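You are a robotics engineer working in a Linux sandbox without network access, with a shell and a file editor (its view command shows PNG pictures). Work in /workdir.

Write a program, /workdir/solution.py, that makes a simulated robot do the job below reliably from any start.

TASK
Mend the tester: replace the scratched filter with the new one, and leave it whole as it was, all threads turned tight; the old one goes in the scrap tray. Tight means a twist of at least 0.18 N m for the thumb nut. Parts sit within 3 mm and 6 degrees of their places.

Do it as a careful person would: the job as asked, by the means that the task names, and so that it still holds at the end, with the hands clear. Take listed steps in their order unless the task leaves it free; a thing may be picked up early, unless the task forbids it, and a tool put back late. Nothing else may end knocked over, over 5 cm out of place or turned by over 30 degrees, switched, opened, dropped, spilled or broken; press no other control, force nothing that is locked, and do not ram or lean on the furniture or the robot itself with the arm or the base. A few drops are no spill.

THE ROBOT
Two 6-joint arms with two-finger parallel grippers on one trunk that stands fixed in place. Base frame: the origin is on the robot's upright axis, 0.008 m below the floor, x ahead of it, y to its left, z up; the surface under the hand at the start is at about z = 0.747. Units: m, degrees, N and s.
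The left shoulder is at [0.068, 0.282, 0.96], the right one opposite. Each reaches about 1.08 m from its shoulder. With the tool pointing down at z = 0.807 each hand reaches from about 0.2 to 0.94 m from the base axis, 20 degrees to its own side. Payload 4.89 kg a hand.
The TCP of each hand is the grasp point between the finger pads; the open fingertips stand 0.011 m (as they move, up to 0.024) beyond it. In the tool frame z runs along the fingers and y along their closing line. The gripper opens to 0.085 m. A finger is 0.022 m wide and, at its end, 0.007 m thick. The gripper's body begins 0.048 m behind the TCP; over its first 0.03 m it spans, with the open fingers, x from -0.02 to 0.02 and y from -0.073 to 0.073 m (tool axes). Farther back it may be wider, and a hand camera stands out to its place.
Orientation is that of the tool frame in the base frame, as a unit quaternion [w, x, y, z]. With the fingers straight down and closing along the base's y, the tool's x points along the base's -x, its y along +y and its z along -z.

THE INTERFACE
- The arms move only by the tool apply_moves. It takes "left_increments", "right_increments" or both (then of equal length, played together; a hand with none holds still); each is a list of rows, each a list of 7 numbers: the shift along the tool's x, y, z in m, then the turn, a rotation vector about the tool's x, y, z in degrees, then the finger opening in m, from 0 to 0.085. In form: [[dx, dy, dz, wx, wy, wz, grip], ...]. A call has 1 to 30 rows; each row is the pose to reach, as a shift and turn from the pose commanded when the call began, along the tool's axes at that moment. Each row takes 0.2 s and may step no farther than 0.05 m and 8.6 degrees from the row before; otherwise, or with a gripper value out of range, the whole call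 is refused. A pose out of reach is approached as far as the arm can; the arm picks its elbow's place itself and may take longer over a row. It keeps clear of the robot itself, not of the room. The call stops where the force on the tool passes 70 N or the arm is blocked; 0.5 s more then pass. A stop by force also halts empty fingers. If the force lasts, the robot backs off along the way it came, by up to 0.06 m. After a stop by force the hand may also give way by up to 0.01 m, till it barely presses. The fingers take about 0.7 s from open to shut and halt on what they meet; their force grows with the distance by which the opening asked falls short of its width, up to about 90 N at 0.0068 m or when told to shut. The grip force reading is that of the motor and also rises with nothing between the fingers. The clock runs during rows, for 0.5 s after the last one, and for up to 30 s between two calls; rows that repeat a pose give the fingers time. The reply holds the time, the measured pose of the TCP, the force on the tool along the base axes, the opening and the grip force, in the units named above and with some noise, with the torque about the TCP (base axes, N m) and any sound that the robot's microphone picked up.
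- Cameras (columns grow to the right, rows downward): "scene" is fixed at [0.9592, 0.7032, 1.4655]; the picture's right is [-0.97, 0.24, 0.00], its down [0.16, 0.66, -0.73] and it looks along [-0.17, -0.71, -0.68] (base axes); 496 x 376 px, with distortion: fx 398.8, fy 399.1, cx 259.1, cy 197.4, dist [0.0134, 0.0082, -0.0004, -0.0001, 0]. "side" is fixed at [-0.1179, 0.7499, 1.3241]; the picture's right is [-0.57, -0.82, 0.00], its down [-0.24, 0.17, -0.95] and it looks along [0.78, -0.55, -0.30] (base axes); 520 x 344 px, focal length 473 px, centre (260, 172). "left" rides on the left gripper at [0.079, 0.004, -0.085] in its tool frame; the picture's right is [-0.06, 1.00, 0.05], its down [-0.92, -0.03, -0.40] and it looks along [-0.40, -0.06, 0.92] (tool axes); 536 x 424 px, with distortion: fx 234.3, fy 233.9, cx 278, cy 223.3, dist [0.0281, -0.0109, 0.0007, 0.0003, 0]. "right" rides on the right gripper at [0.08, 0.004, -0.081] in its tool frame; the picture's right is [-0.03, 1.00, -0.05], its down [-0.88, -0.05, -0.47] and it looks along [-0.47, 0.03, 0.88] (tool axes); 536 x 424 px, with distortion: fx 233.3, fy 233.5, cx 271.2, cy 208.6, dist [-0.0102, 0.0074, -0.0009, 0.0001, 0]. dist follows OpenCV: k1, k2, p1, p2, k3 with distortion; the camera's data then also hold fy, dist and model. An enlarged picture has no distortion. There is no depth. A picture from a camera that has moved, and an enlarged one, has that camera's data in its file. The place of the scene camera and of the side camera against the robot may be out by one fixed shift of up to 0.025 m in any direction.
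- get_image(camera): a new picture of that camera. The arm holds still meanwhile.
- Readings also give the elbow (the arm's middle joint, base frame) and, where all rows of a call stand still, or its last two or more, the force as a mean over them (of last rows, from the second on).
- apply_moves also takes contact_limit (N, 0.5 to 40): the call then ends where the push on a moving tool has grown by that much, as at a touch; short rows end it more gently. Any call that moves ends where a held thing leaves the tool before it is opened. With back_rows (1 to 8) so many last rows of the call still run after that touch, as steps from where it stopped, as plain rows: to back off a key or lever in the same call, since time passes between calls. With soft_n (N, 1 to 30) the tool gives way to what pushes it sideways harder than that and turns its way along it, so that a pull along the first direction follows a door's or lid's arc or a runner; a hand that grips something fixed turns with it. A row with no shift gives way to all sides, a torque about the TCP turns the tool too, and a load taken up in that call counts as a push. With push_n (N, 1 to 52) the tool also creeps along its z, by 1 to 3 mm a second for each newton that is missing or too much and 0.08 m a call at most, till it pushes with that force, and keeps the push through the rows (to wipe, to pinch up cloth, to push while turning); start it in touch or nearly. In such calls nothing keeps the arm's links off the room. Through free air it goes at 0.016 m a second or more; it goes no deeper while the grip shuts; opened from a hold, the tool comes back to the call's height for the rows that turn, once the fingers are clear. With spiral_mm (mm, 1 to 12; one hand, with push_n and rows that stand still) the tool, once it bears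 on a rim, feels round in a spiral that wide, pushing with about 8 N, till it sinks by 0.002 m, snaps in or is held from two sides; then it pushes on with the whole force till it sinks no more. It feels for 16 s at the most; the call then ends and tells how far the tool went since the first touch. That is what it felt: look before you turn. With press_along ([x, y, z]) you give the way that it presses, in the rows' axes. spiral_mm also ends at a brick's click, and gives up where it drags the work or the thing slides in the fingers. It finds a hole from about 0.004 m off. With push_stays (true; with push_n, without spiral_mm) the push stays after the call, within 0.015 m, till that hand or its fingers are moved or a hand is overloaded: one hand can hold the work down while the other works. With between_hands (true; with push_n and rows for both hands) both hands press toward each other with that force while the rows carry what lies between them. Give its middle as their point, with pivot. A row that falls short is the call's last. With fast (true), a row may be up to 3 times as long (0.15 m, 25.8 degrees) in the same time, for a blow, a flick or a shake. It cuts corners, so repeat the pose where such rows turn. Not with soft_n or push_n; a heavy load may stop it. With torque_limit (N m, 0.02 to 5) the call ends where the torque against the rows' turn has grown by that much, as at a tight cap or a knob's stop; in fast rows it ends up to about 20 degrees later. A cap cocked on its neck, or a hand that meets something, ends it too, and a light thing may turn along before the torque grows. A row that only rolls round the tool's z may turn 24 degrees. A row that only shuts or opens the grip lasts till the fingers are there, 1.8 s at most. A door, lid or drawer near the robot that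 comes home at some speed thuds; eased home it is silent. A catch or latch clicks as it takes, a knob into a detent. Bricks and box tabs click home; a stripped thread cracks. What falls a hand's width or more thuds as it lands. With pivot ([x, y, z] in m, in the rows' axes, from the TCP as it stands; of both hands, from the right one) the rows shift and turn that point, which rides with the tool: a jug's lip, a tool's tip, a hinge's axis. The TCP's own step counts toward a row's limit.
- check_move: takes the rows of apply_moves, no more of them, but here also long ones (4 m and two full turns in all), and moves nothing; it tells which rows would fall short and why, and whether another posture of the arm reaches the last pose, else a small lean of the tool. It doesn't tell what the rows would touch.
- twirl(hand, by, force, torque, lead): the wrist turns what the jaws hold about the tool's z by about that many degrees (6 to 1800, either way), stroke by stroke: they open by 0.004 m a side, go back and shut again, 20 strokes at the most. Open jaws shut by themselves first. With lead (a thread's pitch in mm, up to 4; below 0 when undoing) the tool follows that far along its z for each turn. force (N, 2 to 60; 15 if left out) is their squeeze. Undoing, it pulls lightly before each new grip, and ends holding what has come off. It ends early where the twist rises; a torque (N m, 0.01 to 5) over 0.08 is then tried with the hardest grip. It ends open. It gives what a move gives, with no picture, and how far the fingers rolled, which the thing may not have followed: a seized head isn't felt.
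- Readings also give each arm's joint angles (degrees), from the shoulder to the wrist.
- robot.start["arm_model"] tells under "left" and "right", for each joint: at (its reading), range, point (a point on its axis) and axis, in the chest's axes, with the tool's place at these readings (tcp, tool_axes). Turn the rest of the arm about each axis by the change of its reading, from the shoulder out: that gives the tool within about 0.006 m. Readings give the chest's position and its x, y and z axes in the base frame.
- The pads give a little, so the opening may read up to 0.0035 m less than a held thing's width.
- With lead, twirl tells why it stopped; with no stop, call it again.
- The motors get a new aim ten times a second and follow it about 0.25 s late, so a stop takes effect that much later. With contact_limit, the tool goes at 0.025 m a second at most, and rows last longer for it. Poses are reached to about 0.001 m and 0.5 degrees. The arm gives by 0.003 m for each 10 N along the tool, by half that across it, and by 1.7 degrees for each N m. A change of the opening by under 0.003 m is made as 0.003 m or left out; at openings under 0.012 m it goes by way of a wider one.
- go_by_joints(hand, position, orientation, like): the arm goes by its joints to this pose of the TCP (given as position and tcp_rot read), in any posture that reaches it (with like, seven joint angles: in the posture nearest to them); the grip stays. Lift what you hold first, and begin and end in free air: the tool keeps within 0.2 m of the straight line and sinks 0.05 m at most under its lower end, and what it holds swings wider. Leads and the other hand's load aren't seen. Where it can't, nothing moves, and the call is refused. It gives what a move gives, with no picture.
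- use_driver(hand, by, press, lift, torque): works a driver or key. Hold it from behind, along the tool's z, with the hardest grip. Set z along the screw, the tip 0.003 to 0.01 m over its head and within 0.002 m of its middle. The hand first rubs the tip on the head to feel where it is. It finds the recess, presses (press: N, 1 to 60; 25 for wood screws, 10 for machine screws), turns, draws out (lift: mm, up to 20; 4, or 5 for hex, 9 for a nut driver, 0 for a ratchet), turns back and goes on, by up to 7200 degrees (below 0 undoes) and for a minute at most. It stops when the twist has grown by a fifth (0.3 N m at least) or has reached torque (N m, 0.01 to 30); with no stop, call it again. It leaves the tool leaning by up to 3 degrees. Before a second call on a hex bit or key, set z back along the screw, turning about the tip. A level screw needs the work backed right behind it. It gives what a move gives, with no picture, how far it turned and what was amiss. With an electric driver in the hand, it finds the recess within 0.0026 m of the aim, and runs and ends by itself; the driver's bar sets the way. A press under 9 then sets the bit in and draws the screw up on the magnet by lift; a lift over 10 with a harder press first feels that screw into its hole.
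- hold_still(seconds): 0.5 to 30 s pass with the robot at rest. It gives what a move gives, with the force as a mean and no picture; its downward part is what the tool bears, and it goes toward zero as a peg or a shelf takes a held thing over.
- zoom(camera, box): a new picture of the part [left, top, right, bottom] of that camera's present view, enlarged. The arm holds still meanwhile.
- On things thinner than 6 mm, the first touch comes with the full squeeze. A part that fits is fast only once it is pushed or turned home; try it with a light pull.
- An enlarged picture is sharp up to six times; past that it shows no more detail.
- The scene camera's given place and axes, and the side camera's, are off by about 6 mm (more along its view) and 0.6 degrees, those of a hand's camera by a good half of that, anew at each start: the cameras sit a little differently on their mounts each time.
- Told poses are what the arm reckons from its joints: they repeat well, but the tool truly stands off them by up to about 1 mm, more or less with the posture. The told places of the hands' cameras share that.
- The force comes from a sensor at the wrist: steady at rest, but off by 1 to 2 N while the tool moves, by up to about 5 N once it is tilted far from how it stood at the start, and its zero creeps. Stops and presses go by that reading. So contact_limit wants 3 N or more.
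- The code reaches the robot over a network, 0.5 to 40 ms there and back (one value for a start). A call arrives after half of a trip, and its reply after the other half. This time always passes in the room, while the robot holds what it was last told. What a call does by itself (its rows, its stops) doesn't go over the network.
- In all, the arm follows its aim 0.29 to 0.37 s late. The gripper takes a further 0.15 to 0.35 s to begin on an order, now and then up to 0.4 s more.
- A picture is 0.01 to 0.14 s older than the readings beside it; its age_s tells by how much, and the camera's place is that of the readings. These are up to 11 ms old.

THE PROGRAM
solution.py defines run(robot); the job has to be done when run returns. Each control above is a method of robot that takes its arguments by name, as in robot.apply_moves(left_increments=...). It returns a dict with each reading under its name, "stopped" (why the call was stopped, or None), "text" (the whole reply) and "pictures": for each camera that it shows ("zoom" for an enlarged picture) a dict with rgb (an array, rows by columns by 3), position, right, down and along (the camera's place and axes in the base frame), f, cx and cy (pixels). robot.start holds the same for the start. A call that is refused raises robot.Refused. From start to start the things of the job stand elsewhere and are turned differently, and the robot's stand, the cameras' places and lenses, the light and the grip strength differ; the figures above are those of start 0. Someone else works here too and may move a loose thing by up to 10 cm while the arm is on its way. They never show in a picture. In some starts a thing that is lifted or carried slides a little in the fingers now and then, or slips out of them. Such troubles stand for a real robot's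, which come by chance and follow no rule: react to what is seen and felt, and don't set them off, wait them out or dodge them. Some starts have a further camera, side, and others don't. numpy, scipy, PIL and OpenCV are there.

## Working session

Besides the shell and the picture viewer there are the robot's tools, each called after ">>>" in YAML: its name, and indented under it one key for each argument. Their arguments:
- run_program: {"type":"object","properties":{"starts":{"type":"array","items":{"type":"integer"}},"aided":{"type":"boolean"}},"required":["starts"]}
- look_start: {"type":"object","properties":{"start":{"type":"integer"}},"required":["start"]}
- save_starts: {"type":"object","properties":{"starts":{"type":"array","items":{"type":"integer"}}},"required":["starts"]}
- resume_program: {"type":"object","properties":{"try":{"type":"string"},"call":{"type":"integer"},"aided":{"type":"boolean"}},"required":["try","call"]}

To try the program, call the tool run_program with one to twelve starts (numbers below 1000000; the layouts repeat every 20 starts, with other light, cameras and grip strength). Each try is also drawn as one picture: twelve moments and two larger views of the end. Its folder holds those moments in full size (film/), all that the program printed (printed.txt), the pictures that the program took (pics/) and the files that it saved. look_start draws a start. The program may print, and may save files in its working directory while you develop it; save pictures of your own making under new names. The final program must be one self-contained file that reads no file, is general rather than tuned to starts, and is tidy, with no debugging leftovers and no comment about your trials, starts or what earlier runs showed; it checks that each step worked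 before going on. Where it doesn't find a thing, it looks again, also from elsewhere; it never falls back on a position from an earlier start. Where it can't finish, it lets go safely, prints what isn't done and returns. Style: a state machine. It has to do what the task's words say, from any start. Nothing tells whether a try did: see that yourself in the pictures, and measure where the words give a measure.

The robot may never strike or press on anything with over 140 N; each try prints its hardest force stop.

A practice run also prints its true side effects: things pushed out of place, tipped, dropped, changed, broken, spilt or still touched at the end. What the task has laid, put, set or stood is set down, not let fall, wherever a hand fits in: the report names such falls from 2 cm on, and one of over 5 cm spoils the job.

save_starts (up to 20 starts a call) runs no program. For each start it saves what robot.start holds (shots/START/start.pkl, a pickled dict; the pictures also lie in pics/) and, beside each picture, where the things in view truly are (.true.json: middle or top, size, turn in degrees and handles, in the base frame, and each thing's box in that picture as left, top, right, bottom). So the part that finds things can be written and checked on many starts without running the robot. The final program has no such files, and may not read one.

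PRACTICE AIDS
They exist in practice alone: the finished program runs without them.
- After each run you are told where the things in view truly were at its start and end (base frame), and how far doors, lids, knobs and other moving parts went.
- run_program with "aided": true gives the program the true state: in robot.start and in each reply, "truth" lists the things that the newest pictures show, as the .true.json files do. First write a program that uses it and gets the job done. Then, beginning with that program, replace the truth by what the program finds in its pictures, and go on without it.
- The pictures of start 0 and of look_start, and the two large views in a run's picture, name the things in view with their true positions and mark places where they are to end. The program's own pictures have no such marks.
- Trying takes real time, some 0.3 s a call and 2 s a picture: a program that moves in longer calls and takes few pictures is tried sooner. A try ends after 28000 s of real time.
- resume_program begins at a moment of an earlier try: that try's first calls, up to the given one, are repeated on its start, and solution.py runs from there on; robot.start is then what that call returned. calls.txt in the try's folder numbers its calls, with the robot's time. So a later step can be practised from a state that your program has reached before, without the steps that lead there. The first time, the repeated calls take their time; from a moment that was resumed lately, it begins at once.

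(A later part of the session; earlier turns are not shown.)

```bash
cd /workdir && sed -n 1,420p solution.py
```

```text
"""Replace the scratched filter of the lens tester and put the tester together again."""
from contextlib import suppress
from dataclasses import dataclass, replace
from enum import Enum, auto
from functools import cached_property, lru_cache
from itertools import chain, islice, product

import cv2
import numpy as np
from scipy.spatial.transform import Rotation

MM = 0.001
UP = np.array([0.0, 0.0, 1.0])
FINGERS_DOWN = np.diag([-1.0, 1.0, -1.0])
FINGER_HALF_WIDTH = 11 * MM


# ---------------------------------------------------------------- geometry

def turn(vector):
    """Rotation matrix of a rotation vector in degrees."""
    return cv2.Rodrigues(np.radians(np.asarray(vector, float)))[0]


def turn_vector(matrix):
    return Rotation.from_matrix(matrix).as_rotvec(degrees=True)


def heading(degrees):
    return np.array([np.cos(np.radians(degrees)), np.sin(np.radians(degrees)), 0.0])


def bearing(vector):
    return float(np.degrees(np.arctan2(vector[1], vector[0])))


def wrap(degrees, period=360.0):
    return (degrees + period / 2) % period - period / 2


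def norm(vector):
    return float(np.linalg.norm(vector))


def unit(vectors):
    return vectors / np.maximum(np.linalg.norm(vectors, axis=-1, keepdims=True), 1e-12)


def swing(start, end):
    """The shortest rotation vector that takes one direction to another."""
    axis = np.cross(start, end)
    angle = np.degrees(np.arctan2(norm(axis), np.dot(start, end)))
    return (unit(axis) if norm(axis) > 1e-9 else heading(0)) * angle


class Pose:
    """A rigid placement: a position p and a rotation matrix R."""

    def __init__(self, p=(0, 0, 0), R=None):
        self.p = np.array(p, float)
        self.R = np.eye(3) if R is None else np.array(R, float)

    def __matmul__(self, other):
        return Pose(self.p + self.R @ other.p, self.R @ other.R)

    def __call__(self, points):
        return np.asarray(points, float) @ self.R.T + self.p

    def inverse(self):
        return Pose(-self.R.T @ self.p, self.R.T)

    def moved(self, shift):
        return Pose(self.p + shift, self.R)

    def raised(self, height):
        return self.moved(UP * height)

    def at_height(self, z):
        return self.raised(z - self.p[2])

    @property
    def yaw(self):
        return bearing(self.R[:, 0])

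    @property
    def tilt(self):
        return norm(swing(UP, self.R[:, 2]))


def level(position, yaw=0.0):
    return Pose(position, turn(UP * yaw))


def hand_axes(roll, lean=(0, 0, 0)):
    """Tool axes: fingers down, rolled about the vertical, then leant by a rotation vector."""
    return turn(lean) @ turn(UP * roll) @ FINGERS_DOWN


def fingertip(opening):
    """How far the fingertips stand beyond the TCP; they swing on an arc."""
    return float(np.sqrt(0.0575 ** 2 - (opening / 2 - 0.0057) ** 2) - 0.033)


# ---------------------------------------------------------------- the arms

class Trouble(Exception):
    """A step did not work; the state machine looks again and repeats it."""


class Link:
    """The robot, with its latest readings."""

    def __init__(self, robot):
        self.robot = robot
        self.readings = dict(robot.start)

    def call(self, control, **arguments):
        try:
            reply = getattr(self.robot, control)(**arguments)
        except self.robot.Refused as refusal:
            raise Trouble(f"{control} was refused: {refusal}") from None
        self.readings.update(reply)
        return reply


class Arm:
    """One arm: what it can reach, and its moves."""

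    OPEN = 0.085
    ROLL_LIMIT, LEAN_LIMIT = 168.0, 58.0

    def __init__(self, link, side):
        self.link, self.side = link, side
        self.sign = 1.0 if side == "left" else -1.0
        model = link.readings["arm_model"][side]
        points = np.array(model["point"])
        across = np.array(model["axis"][1])
        flat = points - np.outer(points @ across, across)
        self.shoulder = points[0] + link.readings["chest position"]
        self.length = norm(flat[3] - flat[1]) + norm(flat[4] - flat[3])
        self.wrist_link = norm(flat[6] - flat[5] - np.dot(flat[6] - flat[5], model["axis"][6]) * np.array(model["axis"][6]))
        self.side_offset = float((points[5] - points[0]) @ across)
        self.hand_length = abs(float((model["tcp"] - points[5]) @ model["axis"][6]))
        self.opening = self.OPEN
        self.aim = self.pose     # the commanded pose, from which rows are reckoned

    def reading(self, name):
        return self.link.readings[f"{self.side}_{name}"]

    @property
    def pose(self):
        w, x, y, z = self.reading("tcp_rot")
        return Pose(self.reading("position"), Rotation.from_quat([x, y, z, w]).as_matrix())

    @property
    def width(self):
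        return self.reading("width")

    @property
    def torque(self):
        return self.reading("ft_torque")[2]

    def arm_bearing(self, pose):
        """Direction of the arm's plane, and the wrist's distance and height in it."""
        wrist = pose.p - self.hand_length * pose.R[:, 2] - self.shoulder
        distance = np.sqrt(max(wrist[0] ** 2 + wrist[1] ** 2 - self.side_offset ** 2, 1e-6))
        return bearing(wrist) - np.degrees(np.arctan2(self.side_offset, distance)), distance, wrist[2]

    def slack(self, pose):
        """How much farther the arm could stretch at this pose; below zero it is out of reach."""
        direction, distance, height = self.arm_bearing(pose)
        outward = unit(np.array([-pose.R[2, 2], pose.R[:, 2] @ heading(direction)]))
        return self.length - norm(np.array([distance, height]) - self.wrist_link * outward)

    def posture(self, pose):
        """The pose's roll against the arm's plane, and its lean."""
        lean = swing(-UP, pose.R[:, 2])
        roll = bearing((turn(-lean) @ pose.R @ FINGERS_DOWN)[:, 0])
        return wrap(roll - self.arm_bearing(pose)[0]), lean

    def reaches(self, pose, spare=3 * MM):
        roll, lean = self.posture(pose)
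        return norm(lean) < self.LEAN_LIMIT and abs(roll) <= self.ROLL_LIMIT + 1 and self.slack(pose) > spare

    def sweep(self, sense):
        """How far the wrist can still roll clockwise (sense 1) or back (-1)."""
        return sense * self.ROLL_LIMIT + self.posture(self.aim)[0]

    def play(self, rows, **options):
        """Play rows of shift and turn; returns why the arm stopped short, or None."""
        rows = [[float(value) for value in row] + [float(self.opening)] for row in rows]
        stopped = self.link.call("apply_moves", **{f"{self.side}_increments": rows}, **options)["stopped"]
        self.aim = self.pose if stopped else self.aim @ Pose(rows[-1][:3], turn(rows[-1][3:6]))
        return stopped

    def within_reach(self, pose, spare=3 * MM):
        """The pose, drawn back toward the shoulder as far as it takes."""
        for _ in range(6):
            pose = pose.moved(-heading(self.arm_bearing(pose)[0]) * 1.1 * max(spare - self.slack(pose), 0.0))
        return pose

    def line(self, start, goal, step, degrees=7.5):
        """Poses along a straight line that ease in and out and never pass the wrist's stops."""
        one, two = (np.r_[pose.p, self.posture(pose)[0] + self.arm_bearing(pose)[0], self.posture(pose)[1]]
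                    for pose in (start, goal))
        rows = max(norm((two - one)[:3]) / step, norm((two - one)[3:]) / degrees)
        speed = np.ones(int(np.ceil(rows + 1.0)) if rows > 0.5 else 1)
        speed[[0, -1]] = 0.5
        points = one + np.outer(np.cumsum(speed) / speed.sum(), two - one)
        return [Pose(point[:3], hand_axes(point[3], point[4:])) for point in points]

    def move(self, goal, step=0.04, rest=0, **options):
        """Go straight to the pose; returns why the arm stopped short, or None."""
        path = self.line(self.aim, goal, step) + [goal] * rest
        for first in range(0, len(path), 30):
            steps = [self.aim.inverse() @ pose for pose in path[first:first + 30]]
            stopped = self.play([np.r_[s.p, turn_vector(s.R)] for s in steps], **options)
            if stopped:
                return stopped
        if norm(self.reading("contact_force")) < 3.0:
            error = self.aim.inverse() @ self.pose
            share = 0.25 if norm(error.p) < 3 * MM else 1.0
            self.aim = self.aim @ Pose(share * error.p, turn(share * turn_vector(error.R)))
        return None

    def push(self, distance):
        """Shift along the tool's axis and come to rest; against something, each mm makes about 2 N."""
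        return self.play([[0, 0, distance, 0, 0, 0]] * 2)

    def relax(self):
        """Stop pushing down."""
        return self.push(self.aim.p[2] - self.pose.p[2])

    def roll(self, degrees, pitch=0.0, step=23.5, **options):
        """Roll about the tool's axis (clockwise from behind), advancing along it by the pitch for each turn."""
        count = max(int(np.ceil(abs(degrees) / step)), 1)
        return self.play(np.outer(np.arange(1, count + 1) / count, [0, 0, pitch * degrees / 360, 0, 0, degrees]), **options)

    def grip(self, opening):
        self.opening = float(np.clip(opening, 0.0, self.OPEN))
        return self.play([np.zeros(6)])

    def feel(self, rows=3):
        """The mean force on the tool at rest."""
        self.play([np.zeros(6)] * rows)
        return np.array(self.reading("mean force"))


# ---------------------------------------------------------------- shapes

@dataclass
class Solid:
    """An upright box (half sizes a, b) or, without b, a cylinder of radius a; in mm."""
    paint: str
    z0: float
    z1: float
    a: float
    b: float = None
    x: float = 0.0
    y: float = 0.0
    chamfer: float = 0.0

    def outline(self, spacing, fewest=28):
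        """Points round the footprint and their outward normals."""
        if self.b is None:
            angles = np.linspace(0, 2 * np.pi, max(fewest, int(9 * self.a / spacing)), endpoint=False)
            normals = np.c_[np.cos(angles), np.sin(angles)]
            return normals * self.a + [self.x, self.y], normals
        points, normals = [], []
        for normal, length in (((1, 0), self.b), ((-1, 0), self.b), ((0, 1), self.a), ((0, -1), self.a)):
            count = max(2, int(2 * length / spacing))
            along = (2 * np.arange(count) + 1) / count - 1
            points.append((normal + np.outer(along, normal[::-1])) * [self.a, self.b])
            normals.append(np.tile(normal, (count, 1)))
        return np.vstack(points) + [self.x, self.y], np.vstack(normals).astype(float)

    @cached_property
    def hull(self):
        """Points all over the outside, to measure clearances with."""
        ring, _ = self.outline(max(9.0, self.a / 10) if self.b else 18.0, 16)
        if self.b:
            ring = np.vstack([ring, [(self.x + i * self.a, self.y + k * self.b) for i in (-1, 1) for k in (-1, 1)]])
        return np.vstack([lifted(ring, z) for z in np.linspace(self.z0, self.z1, 2 + int((self.z1 - self.z0) / 20))])

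    @cached_property
    def cores(self):
        """Plain solids that block the sight as this one does."""
        cut = self.chamfer
        return [replace(self, z0=self.z0 + cut, z1=self.z1 - cut), replace(self, a=self.a - 1.6 * cut)] if cut else [self]

    def beside(self, points):
        """Signed distance from the footprint."""
        x, y = points[..., 0] - self.x, points[..., 1] - self.y
        if self.b is None:
            return np.hypot(x, y) - self.a
        return corner_distance(np.abs(x) - self.a, np.abs(y) - self.b)

    def distance(self, points):
        return corner_distance(self.beside(points), np.maximum(self.z0 - points[..., 2], points[..., 2] - self.z1))

    def crossing(self, eye, rays, skin):
        """Where the rays enter and leave the solid, as shares of their length."""
        enter, leave = np.zeros(len(rays)), np.ones(len(rays))
        slabs = [(2, self.z0, self.z1)]
        if self.b is None:
            offset = eye[:2] - [self.x, self.y]
            square = np.maximum((rays[:, :2] ** 2).sum(1), 1e-9)
            middle = -(rays[:, :2] @ offset) / square
            half = np.sqrt(np.maximum(middle ** 2 - (offset @ offset - (self.a - skin) ** 2) / square, 0))
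            enter, leave = np.maximum(enter, middle - half), np.minimum(leave, middle + half)
        else:
            slabs += [(0, self.x - self.a, self.x + self.a), (1, self.y - self.b, self.y + self.b)]
        for axis, low, high in slabs:
            along = np.where(np.abs(rays[:, axis]) < 1e-9, 1e-9, rays[:, axis])
            one, two = (low + skin - eye[axis]) / along, (high - skin - eye[axis]) / along
            enter, leave = np.maximum(enter, np.minimum(one, two)), np.minimum(leave, np.maximum(one, two))
        return enter, leave


def corner_distance(one, two):
    return np.hypot(np.maximum(one, 0), np.maximum(two, 0)) + np.minimum(np.maximum(one, two), 0)


def lifted(points, z):
    return np.c_[points, np.full(len(points), float(z))]


class Shape:
    """Solids less holes, with points along its edges and on its faces."""

    def __init__(self, solids, holes=(), spacing=2.0, rough=0.15, growth=0.0):
        self.solids, self.holes = list(solids), list(holes)
        self.spacing, self.rough = spacing, rough     # between its edge points; by which its true edges may be off
        self.growth = growth                          # by what share its size may differ, unless it is of the kit
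        self.round = all(solid.b is None for solid in self.solids)
        self.height = max(solid.z1 for solid in self.solids)
        self.reversible = all(solid.z0 + solid.z1 == self.height for solid in self.solids)
        self.slop = (2.5 if self.round else 5) * MM                 # how coarsely it may be looked for,
        self.yaws = [0] if self.round else np.arange(-90, 90, 5)    # and in which turns

    def distance(self, points):
        return np.min([solid.distance(points) for solid in self.solids], axis=0)

    def contains(self, points):
        inside = self.distance(points) < 0
        for hole in self.holes:
            inside &= hole.distance(points) > 0
        return inside

    @cached_property
    def rims(self):
        """The level edges: points, tangents, and the way from each to the foot of its wall."""
        points, tangents, walls = [], [], []
        for solid in self.solids + self.holes:
            outline, normals = solid.outline(self.spacing)
            for z, inward in ((solid.z0, UP), (solid.z1, -UP)):
                ring, out = lifted(outline, z), lifted(normals, 0)
                filled = sum(self.contains(ring + 0.2 * (i * out + k * UP)).astype(int) for i in (-1, 1) for k in (-1, 1))
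                edge = filled % 2 == 1
                points.append(ring[edge] + inward * solid.chamfer)
                tangents.append(np.cross(UP, out)[edge])
                walls.append(np.tile(UP * (solid.z0 - z), (edge.sum(), 1)))
        return np.vstack(points), np.vstack(tangents), np.vstack(walls)

    def edges(self, eye):
        """Points and tangents: the rims, the upright edges, and the cylinders' outlines as the eye sees them."""
        rims, tangents, _ = self.rims
        points = [rims]
        for solid in self.solids:
            offset = eye[:2] - [solid.x, solid.y]
            if solid.b is not None:
                feet = [(i * solid.a, k * solid.b) for i in (-1, 1) for k in (-1, 1)]
            elif norm(offset) > 1.5 * solid.a:
                spread = np.degrees(np.arccos(solid.a / norm(offset)))
                feet = [heading(bearing(offset) + side * spread)[:2] * solid.a for side in (-1, 1)]
            else:
                continue
            heights = np.arange(solid.z0 + 1.5, solid.z1 - 1.4, self.spacing)
            points += [np.outer(heights, UP) + [solid.x + x, solid.y + y, 0] for x, y in feet]
        points = np.vstack(points)
        return points, np.vstack([tangents, np.tile(UP, (len(points) - len(rims), 1))])

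    @cached_property
    def faces(self):
        """Points on the faces, away from their edges, and the paint of each."""
        points, paints = [], []
        for solid in self.solids:
            outline, _ = solid.outline(3 * self.spacing, 4)
            middle = np.array([solid.x, solid.y])
            rings = [lifted(middle + (outline - middle) * share, z) for share in (0.3, 0.6, 0.9) for z in (solid.z0, solid.z1)]
            rings += [lifted(outline, z) for z in np.arange(solid.z0 + 3, solid.z1 - 2, 10)]
            found = np.vstack(rings)
            for hole in self.holes:
                found = found[(hole.beside(found) > 1.0) | (found[:, 2] < hole.z0) | (found[:, 2] > hole.z1)]
            points.append(found)
            paints += [solid.paint] * len(found)
        return np.vstack(points), np.array(paints)

    @cached_property
    def hull(self):
        return np.vstack([solid.hull for solid in self.solids])

    def hides(self, eye, points, skin):
        rays = points - eye
        hidden = np.zeros(len(points), bool)
        for core in (core for solid in self.solids for core in solid.cores):
            enter, leave = core.crossing(eye, rays, skin)
            hit = leave > enter
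            for hole in self.holes if hit.any() else ():
                hit &= np.maximum(*(hole.distance(eye + rays * t[:, None]) for t in (enter, leave))) > max(skin, 0)
            hidden |= hit
        return hidden


@dataclass(eq=False)
class Body:
    """A thing in the room: a shape, placed and scaled."""
    name: str
    shape: Shape
    pose: Pose
```

```bash
cd /workdir && sed -n 1420,1720p solution.py
```

```text
class State(Enum):
    SURVEY = auto()
    CHOOSE = auto()
    SEARCH = auto()
    APPROACH = auto()
    SHOVE = auto()
    GRASP = auto()
    UNSCREW = auto()
    PRY = auto()
    LIFT = auto()
    CARRY = auto()
    SET_DOWN = auto()
    INSERT = auto()
    START_THREAD = auto()
    SCREW = auto()
    TIGHTEN = auto()
    STRAIGHTEN = auto()
    RELEASE = auto()
    VERIFY = auto()
    RECOVER = auto()
    GIVE_UP = auto()
    WITHDRAW = auto()
    END = auto()


class Job:
    """The state machine; each state has a method of its name, which returns the next state."""

    def __init__(self, robot):
        link = Link(robot)
        self.hands = [Hand(link, side) for side in ("left", "right")]     # the working one first
        self.bench = self.planner = self.plan = None
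        self.steps = []           # the parts still to be moved, each with its goal
        self.delivered = False    # whether the part of the first step was let go at its goal
        self.attempts = 0

    @property
    def hand(self):
        return self.hands[0]

    @property
    def part(self):
        return self.steps[0][0] if self.steps else None

    @property
    def goal(self):
        return self.steps[0][1]

    def run(self, state=State.SURVEY):
        while state is not State.END:
            try:
                state = getattr(self, state.name.lower())()
            except Trouble as trouble:
                print(f"{state.name.lower()}: {trouble}")
                state = State.END if state in (State.GIVE_UP, State.WITHDRAW) else State.RECOVER
            self.attempts += state in (State.APPROACH, State.SEARCH, State.RECOVER)
            if self.attempts > PATIENCE:
                state, self.attempts = State.GIVE_UP, 0

    # -------------------------------------------- moving and looking

    def travel(self, goal, tolerance=5 * MM):
        hand = self.hand
        for corner in self.planner.route(hand, goal):
            stopped = hand.move(corner, step=0.025 if hand.load else 0.035, rest=2 * (corner is goal))
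            if stopped:
                raise Trouble(f"stopped on the way: {stopped}")
        if norm(hand.pose.p - goal.p) > 3 * MM:
            hand.move(goal, rest=2)
        if norm(hand.pose.p - goal.p) > tolerance:
            raise Trouble("the arm fell short")

    def hover(self, pose, z):
        """Go over the pose, with the fingertips or the load's foot at the level z."""
        self.travel(self.hand.within_reach(self.hand.above(pose, z), 1 * MM))

    def clear(self, pose):
        """Go straight to where the empty hand, over this pose, is just clear of the part."""
        top = self.bench.stud_top if self.part.mounted else self.part.top
        self.hand.move(self.hand.within_reach(self.hand.above(pose, top + 6 * MM), 0.0), step=0.015)

    def rise(self, z):
        """Go straight up till the hand and its load are above the level z."""
        hand = self.hand
        goal = hand.above(hand.aim, z)
        if goal.p[2] > hand.aim.p[2] and hand.move(hand.within_reach(goal, 0.0), step=5 * MM, contact_limit=7.0):
            raise Trouble("the hand was stopped on its way up")

    def go_aside(self):
        """Bring a loose load over a free place, on a way high enough for a hold that is not well known."""
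        hand, part, bench = self.hand, self.hand.load, self.bench
        hand.feel()
        if part and hand.grips(part) and not part.mounted:
            hand.load_has_slid()
            self.rise(bench.stud_top + 0.03)
            place = self.planner.onward(replace(self.plan, goal=Goal.BENCH)).place
            self.hover(place, bench.stud_top + 0.03)
            self.hover(place, bench.floor + 0.045)

    def let_go(self):
        """Set down by feel whatever is held, right where the hand is, and get clear."""
        hand, part, bench = self.hand, self.hand.load, self.bench
        if part and hand.grips(part):
            ground = bench.seat(part).p[2] if part.mounted else bench.table.top - 0.015
            hand.move(hand.pose.raised(ground - part.at(hand.pose @ hand.hold).bottom), 1.5 * MM, contact_limit=TOUCH)
        if part and not (hand.grips(part) and part.mounted):
            part.pose = hand.pose @ hand.hold
            bench.lose(part)
        hand.load = None
        hand.grip(max(hand.width, self.part.width) + 2 * GAP)
        self.rise(bench.stud_top + 0.01)

    def look_round(self, point, *bodies):
        views = []
        for pose in self.planner.vantages(self.hand, point):
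            self.travel(pose, np.inf)
            views.append(self.hand.look(*bodies))
        return views

    def calibrate(self, size=0.0):
        """Learn how the camera sits on the hand, from views all round the tester."""
        hand, bench = self.hand, self.bench
        views = self.look_round(bench.base.pose.p, *bench.tester())
        mount = bench.fit_tester(views, 6 * MM, size, camera=1.0)
        for view in views:
            view.camera = view.camera @ mount
        if bench.tester_match(views) < 0.45:
            raise Trouble("the tester is not where it seemed to be")
        hand.mount, hand.calibrated = hand.mount @ mount, True

    def touch_eyepiece(self):
        """Feel how high the tester truly stands, which the camera alone cannot tell."""
        hand, bench = self.hand, self.bench
        direction = hand.arm_bearing(hand.pose)[0]
        rim = bench.bridge.place(UP * BRIDGE.height) - EYEPIECE_RIM * bench.bridge.mm * heading(direction)
        contact = Pose(rim + UP * fingertip(0.0), hand_axes(direction))
        hand.grip(0.0)
        self.travel(contact.raised(0.022))
        if not hand.lower(contact.raised(-0.022)):
            raise Trouble("the eyepiece was not felt")
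        error = UP * (hand.pose.p - contact.p)[2]
        bench.set_tester(bench.base.pose.moved(error), bench.base.scale)
        hand.mount = hand.mount @ Pose(error @ (hand.pose @ hand.bracket).R)
        hand.move(contact.raised(0.04))

    def check_tester(self):
        """Measure the tester's place from where the hand is; it is lost if it is not seen there."""
        bench = self.bench
        if bench.base not in bench.sure:
            views = [self.hand.look(*bench.tester())]
            bench.fit_tester(views, 2.5 * MM)
            if bench.tester_match(views) < 0.4:
                bench.lose(bench.base)

    def check(self, thing):
        """Measure a thing's place from where the hand is; it is lost if it is not seen there."""
        bench = self.bench
        if thing not in bench.sure and not bench.lost:
            match = bench.settle(thing, [self.hand.look(thing)], 3 * MM)
            if match.good:
                thing.pose = match.body.pose
            else:
                bench.lose(thing)

    def thread_left(self, look=False):
        """How far the held nut is above its seat."""
        hand, nut = self.hand, self.part
        if look:
            match = self.bench.settle(nut, [hand.look(nut)], 0.0)
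            if match.good:
                hand.hold = hand.pose.inverse() @ nut.pose.at_height(match.body.pose.p[2])
        return (hand.pose @ hand.hold).p[2] - self.bench.seat(nut).p[2]

    def found_tester(self):
        """Look round the tester's last known place, and measure where it stands now."""
        bench = self.bench
        bench.seek_tester(self.look_round(bench.base.middle), 0.15)
        views = self.look_round(bench.base.middle, *bench.tester())
        bench.fit_tester(views, 3 * MM)
        return bench.tester_match(views) > 0.45

    def found_on_seat(self, part):
        """Whether the part that is being worked on, last known near its seat, is on it."""
        bench, last = self.bench, part.pose
        if part is not self.part or norm((last.p - bench.seat(part).p)[:2]) > 0.06:
            return False
        seated = part.at(bench.seat(part))
        views = self.look_round(seated.middle, seated, seated.at(seated.pose.raised(0.01)))
        part.pose, part.mounted = seated.pose, True
        match = bench.settle(part, views, 0.0)
        part.pose, part.mounted = match.body.pose if match.good else last, match.good
        return part.mounted

    def found_near(self, thing, centre, radius, stances=toppled):
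        """Look round a place for a thing, and then closely at whatever looks like it."""
        bench, tried = self.bench, []
        area = Body("area", Shape([Solid("", 0, 60, radius / MM)]), level([*centre[:2], bench.floor]))
        for guess in bench.guesses(thing, self.look_round(centre, area), centre, radius, stances):
            body = guess.body
            if guess.score > 0.25 and len(tried) < 4 and all(norm(body.middle - middle) > 0.02 for middle in tried):
                tried.append(body.middle)
                views = self.look_round(body.middle, *(body.at(body.pose.moved(shift)) for shift in disc(0.025, 0.025)))
                match = bench.guesses(body, views, body.middle, 0.02, stances)[0]
                if match.good and match.edges > 0.5:
                    thing.pose = match.body.plain_pose()
                    return True
        return False

    def step_has_worked(self):
        bench, part, goal = self.bench, self.part, self.goal
        if goal is Goal.STAND:
            return not bench.has_crept() or self.attempts > 2
        return self.delivered and part.mounted == (goal is Goal.SEAT) and bench.in_tray(part) == (goal is Goal.TRAY)

    # -------------------------------------------- states

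    def survey(self):
        """Find the board, the tester, the new filter and the tray, and choose the working hand."""
        board = find_board([hand.look() if self.attempts else hand.first_view for hand in self.hands]).body.pose
        views = {}
        for hand in self.hands:
            aside = (0.17 + 0.04 * (self.attempts % 2)) * hand.sign * np.sign(board.R[1, 0]) * board.R[:, 0]
            spot = board.p + aside + [-0.05 - 0.04 * (self.attempts % 3), 0, 0.3]
            hand.move(hand.within_reach(Pose(spot, FINGERS_DOWN), 0.02), rest=2)
            views[hand] = hand.look()
        both = list(views.values())
        board = find_board(both)
        bench = self.bench = Bench(board.body)
        self.planner = Planner(bench)
        if board.edges < 0.33 or not bench.seek_tester(both, 0.36, size=1.0):
            raise Trouble("the tester was not found")
        work = [bench.seat(nut).p + 0.05 * UP for nut in bench.nuts] + [bench.board.place([np.mean(RAILS), 0, 50])]
        self.hands.sort(key=lambda hand: -min(hand.slack(Pose(point, FINGERS_DOWN)) for point in work))
        self.hands[1].move(self.hands[1].home)
        self.calibrate(size=1.0)
        self.touch_eyepiece()
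        views[self.hand].camera = views[self.hand].told @ self.hand.mount
        board = replace(bench.board, pose=bench.board.pose.at_height(bench.floor), scale=bench.base.scale)
        bench.board = refine(board, both, bench.things(), [0.01, 0.01, 0, 0, 0, 2], 6 * MM).body
        for thing in (bench.tray, bench.new):
            bench.seek(thing, both, bench.board.pose.p, 0.4)
        self.steps = [*((part, Goal.BENCH) for part in bench.stack), (bench.old, Goal.TRAY),
                      *((part, Goal.SEAT) for part in [bench.new, *reversed(bench.stack)]), (bench.bridge, Goal.STAND)]
        bench.stand, self.attempts = bench.base.pose, 0
        return State.CHOOSE

    def choose(self):
        """Tick off the step if it has worked, and go on to what is due."""
        bench = self.bench
        while self.steps and not bench.lost and self.step_has_worked():
            self.steps.pop(0)
            self.planner, self.attempts, self.delivered = Planner(bench), 0, False
            bench.lost, bench.hidden = bench.hidden, []
        if self.steps and bench.lost:
            return State.SEARCH
        self.delivered = False
        return State.APPROACH if self.steps else State.WITHDRAW

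    def search(self):
        """Find a lost thing: where it was last known, then farther round, then all over the board and before it."""
        bench, thing = self.bench, self.bench.lost[0]
        before = thing.middle
        self.rise(bench.stud_top + 0.01)
        if thing is bench.base:
            found = self.found_tester()
        else:
            if thing is self.part:     # the mishap may have shifted the tester too
                self.found_tester()
            places = [(thing.middle, 0.1), (thing.middle, 0.21), (bench.base.middle, 0.12, propped)]
            places += [(bench.board.place([x, 0, 0]) - bench.away * out, 0.21) for out in (0.03, 0.25) for x in (180, -180)]
            found = self.found_on_seat(thing) or any(self.found_near(thing, *place) for place in places)
        if found:
            if thing in bench.parts and norm(thing.pose.p - bench.seat(thing).p) < 2.5 * MM:
                thing.mounted = True
            if norm(thing.middle - before) < 6 * MM:
                bench.sure.append(thing)
        elif thing in bench.parts and thing is not self.part and not self.part.mounted:
            bench.hidden.append(thing)
        else:
            self.attempts += PATIENCE // 3
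            raise Trouble(f"the {thing.name} was not found")
        bench.lost.remove(thing)
        return State.CARRY if self.hand.load else State.CHOOSE

    def approach(self):
        """Plan the transfer, go over the part and measure where it is."""
        bench, part, planned = self.bench, self.part, replace(self.part)
        plan = self.plan = self.planner.plan(self.hands, part, self.goal)
        if not plan and self.goal is Goal.TRAY and bench.in_tray(part):     # it has slipped into a corner of the tray
            self.delivered = True
            return State.CHOOSE
        if not plan:
            return State.SHOVE
        if plan.hand is not self.hand:
            self.travel(self.hand.home)
            self.hands.reverse()
        if not self.hand.calibrated:
            self.calibrate()
        if self.hand.width > part.width + 3 * GAP:
```

```bash
cd /workdir && sed -n 1720,1996p solution.py
```

```text
        if self.hand.width > part.width + 3 * GAP:
            self.hand.unclasp(part)
        self.hover(plan.pick, bench.stud_top + 0.025 if part.mounted else part.top + 0.035)
        bench.track(self.hand.look(), part)
        if part.mounted:
            self.check_tester()
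        self.check(part)
        shift, angle = part.offset(planned)
        if bench.lost or shift > 6 * MM or angle > 5:
            return State.CHOOSE
        plan.pick = part.pose @ planned.pose.inverse() @ plan.pick
        return State.GRASP

    def shove(self):
        """Push a part that no hand can take toward the open, with shut fingers; then look for it and its neighbours."""
        hand, part, bench = self.hand, self.part, self.bench
        hand.grip(0.0)
        start, end = next(self.planner.strokes(hand, part), (None, None))
        if start and not part.mounted:
            self.planner.failed.append(start)
            self.planner.shoved = unit(end.p - start.p)
            self.hover(start, part.top + 0.02)
            if not hand.lower(start, step=3 * MM):
                hand.lower(end, step=3 * MM)
                hand.move(hand.pose.moved(-3 * MM * self.planner.shoved))
        for thing in [part, *bench.loose()]:
            if thing is part or (gaps(part, [thing]).min() < 0.01 and not bench.in_tray(thing)):
                bench.lose(thing)
        return State.SEARCH

    def grasp(self):
        hand, part, plan, bench = self.hand, self.part, self.plan, self.bench
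        bench.sure.clear()
        self.planner.failed.append(plan.pick)
        hand.unclasp(part)
        self.clear(plan.pick)
        hand.lower(plan.pick, step=5 * MM)
        if norm(hand.pose.p - plan.pick.p) > 2.5 * MM:
            raise Trouble(f"the fingers met something on the way to the {part.name}")
        hand.unloaded = hand.feel()[2]
        hand.clasp(part, LIGHT if part.shape is NUT else FIRM)
        self.planner.failed.pop()
        hand.load, hand.hold = part, plan.hold
        if self.goal is Goal.STAND:
            return State.STRAIGHTEN
        if part.mounted and part.shape is NUT:
            return State.SCREW if self.goal is Goal.SEAT else State.UNSCREW
        return State.PRY if part.mounted and part in (bench.old, bench.new) else State.LIFT

    def unscrew(self):
        """Ease the nut while pressing the tester down, then turn it past the thread's end and try it with a light pull."""
        hand, nut, stiff = self.hand, self.part, True
        for _ in range(20):
            left = self.thread_left()
            if stiff and left < THREAD / 2:
                hand.clasp(nut, HARD)
                hand.push(4 * MM)
                hand.roll(max(hand.sweep(-1), -30.0), step=3.0, torque_limit=0.6)
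                hand.relax()
            elif stiff or (left > THREAD + PITCH and self.thread_left(look=True) > THREAD - 2 * MM):
                if not hand.held_back():
                    return State.LIFT
            hand.regrip(hand.sweep(1), LIGHT)
            stiff = hand.roll(hand.sweep(-1), PITCH, torque_limit=0.12)
        raise Trouble("the thumb nut does not come off")

    def pry(self):
        """Free the filter; where it sits tight, lever it out so that the base stays down."""
        self.hand.relax()
        hand, pick = self.hand, self.hand.aim
        if not hand.held_back():
            return State.LIFT
        hand.clasp(self.part, HARD)
        for degrees in (11, 15, -15):
            heel = np.array([-np.sign(degrees) * FINGER_HALF_WIDTH, 0, fingertip(self.part.width)])
            levered = pick @ Pose(heel, turn([0, degrees, 0])) @ Pose(-heel)
            hand.move(levered.raised(-1 * MM), step=0.5 * MM, rest=2)
            hand.move(hand.aim.at_height(hand.pose.p[2]))
            if not hand.held_back():
                hand.move(hand.aim.raised(4 * MM))
                hand.move(pick.raised(0.012), step=2 * MM)
                return State.LIFT
        hand.move(pick, step=0.5 * MM)
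        raise Trouble(f"the {self.part.name} does not come out")

    def lift(self):
        hand, part = self.hand, self.part
        height = self.planner.headroom(hand.pose @ hand.hold, part.mounted)
        stopped = hand.move(hand.aim.raised(height), step=5 * MM, contact_limit=6.0)
        if stopped or not hand.grips(part) or (part.mounted and hand.burden() > 3.8):
            raise Trouble(f"the {part.name} did not come free")
        part.mounted = False
        return State.CARRY

    def carry(self):
        """Bring the part over its place, and see that neither the place nor the hold has changed on the way."""
        hand, part, bench = self.hand, self.part, self.bench
        for _ in range(4):
            if bench.lost:
                return State.SEARCH
            plan = self.plan = self.planner.onward(self.plan)
            threading = plan.goal is Goal.SEAT and part.shape is NUT
            if threading:
                plan.place = Pose(plan.place.p, hand_axes(hand.arm_bearing(plan.place)[0] + Arm.ROLL_LIMIT - 3))
            self.hover(plan.place, bench.stud_top + 0.026 if plan.goal is Goal.SEAT else part.at(plan.target).bottom + 0.035)
            bench.track(hand.look(), part)
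            slid = hand.load_has_slid()
            if slid and threading:
                plan.goal = Goal.BENCH
            if not slid and not bench.lost:
                return State.INSERT if plan.goal is Goal.SEAT else State.SET_DOWN
        raise Trouble(f"the {part.name} keeps sliding")

    def set_down(self):
        hand, place = self.hand, self.plan.place
        hand.move(place.raised(0.03), step=0.015)
        if hand.lower(place.raised(8 * MM), step=5 * MM) or not hand.lower(place.raised(-0.015)):
            self.planner.failed.append(place)
            raise Trouble(f"the {self.part.name} cannot be set down there")
        return State.RELEASE

    def insert(self):
        """Lower the part onto the studs or into the pocket; where it catches, wiggle it."""
        hand, part, plan, bench = self.hand, self.part, self.plan, self.bench
        if part.shape.round:
            self.check_tester()
        else:     # a plate hides the tester
            over, across = hand.aim, bench.base.pose.R[:, 1]
            self.travel(over.moved(-0.075 * across * np.sign(across @ over.p)))
            self.check_tester()
            self.travel(over)
        if bench.lost:
            return State.SEARCH
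        place, plan.target = bench.seat(part) @ plan.target.inverse() @ plan.place, bench.seat(part)
        plan.place = place.moved(plan.target.p - (place @ hand.hold).p)
        tips = plan.place.p[2] + bench.stud_top - plan.target.p[2]     # the hand's level when the part meets the studs
        home = tips - 1.5 * MM if part.shape is NUT else plan.place.p[2] + (2.2 if part is bench.new else 9) * MM
        stages = [(tips - 0.015, 1 * MM), (plan.place.p[2] + 7 * MM, 5 * MM), (plan.place.p[2] - 5 * MM, 1 * MM)]
        aim, reaches = plan.place.at_height(tips + 4 * MM), [1.0, 1.4, 1.8, 2.4, 3.0]
        while True:
            hand.move(aim, step=0.015, rest=1)
            hand.sink(aim, stages)
            if hand.pose.p[2] < home:
                break
            if not reaches:
                raise Trouble(f"the {part.name} does not go into its place")
            hand.wiggle(reaches.pop(0) * MM)
            aim = Pose(hand.pose.p, aim.R)
        part.mounted = True
        if part is bench.new:
            hand.push(6 * MM)
            hand.push(-6 * MM)
        return State.START_THREAD if part.shape is NUT else State.RELEASE

    def start_thread(self):
        """Turn the nut on the stud's end till the thread holds it against a light pull."""
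        hand = self.hand
        for stroke in range(4):
            hand.push((0.7 if stroke < 2 else 1.8) * MM)
            met = hand.roll(hand.sweep(1), PITCH, torque_limit=0.1)
            hand.regrip(hand.sweep(-1), LIGHT)
            if (met or stroke) and hand.held_back():
                return State.SCREW
        if self.thread_left(look=True) < THREAD - 2.5 * MM:
            return State.SCREW
        self.plan.goal = Goal.BENCH
        return State.UNSCREW

    def screw(self):
        """Run the nut down, slowly for the last turns, till it meets the bridge."""
        hand = self.hand
        left = self.thread_left(look=True)
        for _ in range(24):
            free = (left - 2.2 * MM) / PITCH * 360
            degrees, step = (free, 23.5) if free > 40 else (150.0, 5.0)
            met = hand.roll(min(hand.sweep(1), degrees), PITCH, step, torque_limit=0.1)
            left = self.thread_left(look=bool(met))
            if met and left < 2.5 * MM:
                return State.TIGHTEN
            if left < -3.5 * MM:
                break
            if met or hand.sweep(1) < 20:
                hand.regrip(hand.sweep(-1), LIGHT)
        raise Trouble("the thumb nut does not run down")

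    def tighten(self):
        """Twist the nut home by small steps, pressing the tester down so that it does not turn along."""
        hand, readings, strained = self.hand, [0.0] * 7, 0
        hand.unclasp(self.part)
        hand.roll(min(hand.sweep(1) - 120.0, 0.0) // 30 * 30)
        zero, height = hand.torque, hand.pose.p[2]
        hand.clasp(self.part, HARD)
        hand.push(6 * MM)
        for _ in range(60):
            hand.roll(1.5)
            readings.append(hand.torque - zero)
            twist, earlier = np.median(readings[-5:]), np.median(readings[-8:-3])     # single readings jump
            strained += twist > 0.08
            sunk = height - hand.pose.p[2]     # pads that slip round the nut also slip down it
            if twist > TIGHT or strained > 28 or sunk > 2 * MM:
                break
            if 0.14 < twist <= earlier and sunk < 0.8 * MM and hand.aim.p[2] > height - 11 * MM:
                hand.push(1.5 * MM)
        hand.relax()
        if twist < TIGHT_ENOUGH:
            raise Trouble("the thumb nut is not tight yet")
        return State.RELEASE

    def straighten(self):
        """Take the tester's weight by its bridge and slide it back to where it stood."""
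        hand, bench, pick = self.hand, self.bench, self.hand.aim
        base = pick.inverse() @ bench.base.pose
        back = bench.stand @ base.inverse()
        if abs(hand.posture(back)[0] - hand.posture(pick)[0]) > 90:
            raise Trouble("the wrist's stop is in the way of turning the tester back")
        hand.clasp(self.part, HARD)
        hand.move(pick.raised(3.5 * MM), rest=1)
        hand.move(back.raised(3.5 * MM), step=1.5 * MM, rest=2, contact_limit=8.0)
        hand.move(hand.aim.at_height(pick.p[2]), step=1.5 * MM, rest=1)
        moved = hand.pose @ base
        bench.set_tester(level(moved.at_height(bench.floor).p, moved.yaw), bench.base.scale)
        self.plan.target = self.part.pose
        return State.RELEASE

    def release(self):
        hand, part, plan = self.hand, self.part, self.plan
        if not hand.grips(part):
            raise Trouble(f"the {part.name} slipped out")
        part.pose = plan.target.moved((part.at(hand.pose @ hand.hold).middle - part.at(plan.target).middle) * [1, 1, 0])
        hand.unclasp(part)
        hand.load = None
        self.delivered = plan.goal is self.goal and plan.target.tilt < 1
        self.bench.sure.clear()
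        self.clear(hand.aim)
        return State.VERIFY

    def verify(self):
        """Look whether the part has stayed where it was put."""
        hand, part = self.hand, self.part
        hand.move(hand.within_reach(hand.aim.raised(0.025), 1 * MM), step=0.015, rest=2)
        if self.plan.goal is Goal.TRAY:
            self.check(self.bench.tray)
        if part.mounted:
            self.check_tester()
        self.check(part)
        return State.CHOOSE

    def recover(self):
        """After a setback: set down whatever is still held, so as to take it anew."""
        hand = self.hand
        if not self.steps:
            hand.move(hand.within_reach(hand.pose.at_height(hand.home.p[2])))
            return State.SURVEY
        self.bench.sure.clear()
        self.go_aside()
        self.let_go()
        return State.CHOOSE

    def give_up(self):
        """Say what is not done, and set down whatever is still held."""
        for part, goal in self.steps:
            print(f"Not done: the {part.name} was not {goal.value}.")
        if not self.steps:
            print("Not done: the tester was not found, and nothing was changed.")
            return State.END
        with suppress(Trouble):
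            self.go_aside()
        self.let_go()
        return State.WITHDRAW

    def withdraw(self):
        self.travel(self.hand.home)
        return State.END


def run(robot):
    Job(robot).run()
```

```bash
cd /workdir && ls runs | tail -14; for d in $(ls -d runs/044* runs/044*/*/ 2>/dev/null); do if [ -f $d/printed.txt ]; then echo "== $d"; cat $d/printed.txt; fi; done; python -c "import ast;ast.parse(open('solution.py').read());print('parses')"
```

```text
043_start218
043_start219
043_start220
043_start229
044_start240
044_start241
044_start242
044_start243
044_start244
044_start245
044_start246
044_start247
044_start248
044_start249
== runs/044_start240
== runs/044_start241
== runs/044_start242
== runs/044_start243
== runs/044_start244
== runs/044_start245
== runs/044_start246
lift: the eyepiece bridge did not come free
== runs/044_start247
== runs/044_start248
== runs/044_start249
carry: stopped on the way: stopped in row 7 (left hand): the held thing left the tool; the commanded pose is now the measured one
grasp: the spacer tube is not between the fingers
lift: the scratched filter did not come free
carry: stopped on the way: stopped in row 6 (left hand): the held thing left the tool; the commanded pose is now the measured one
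parses
```

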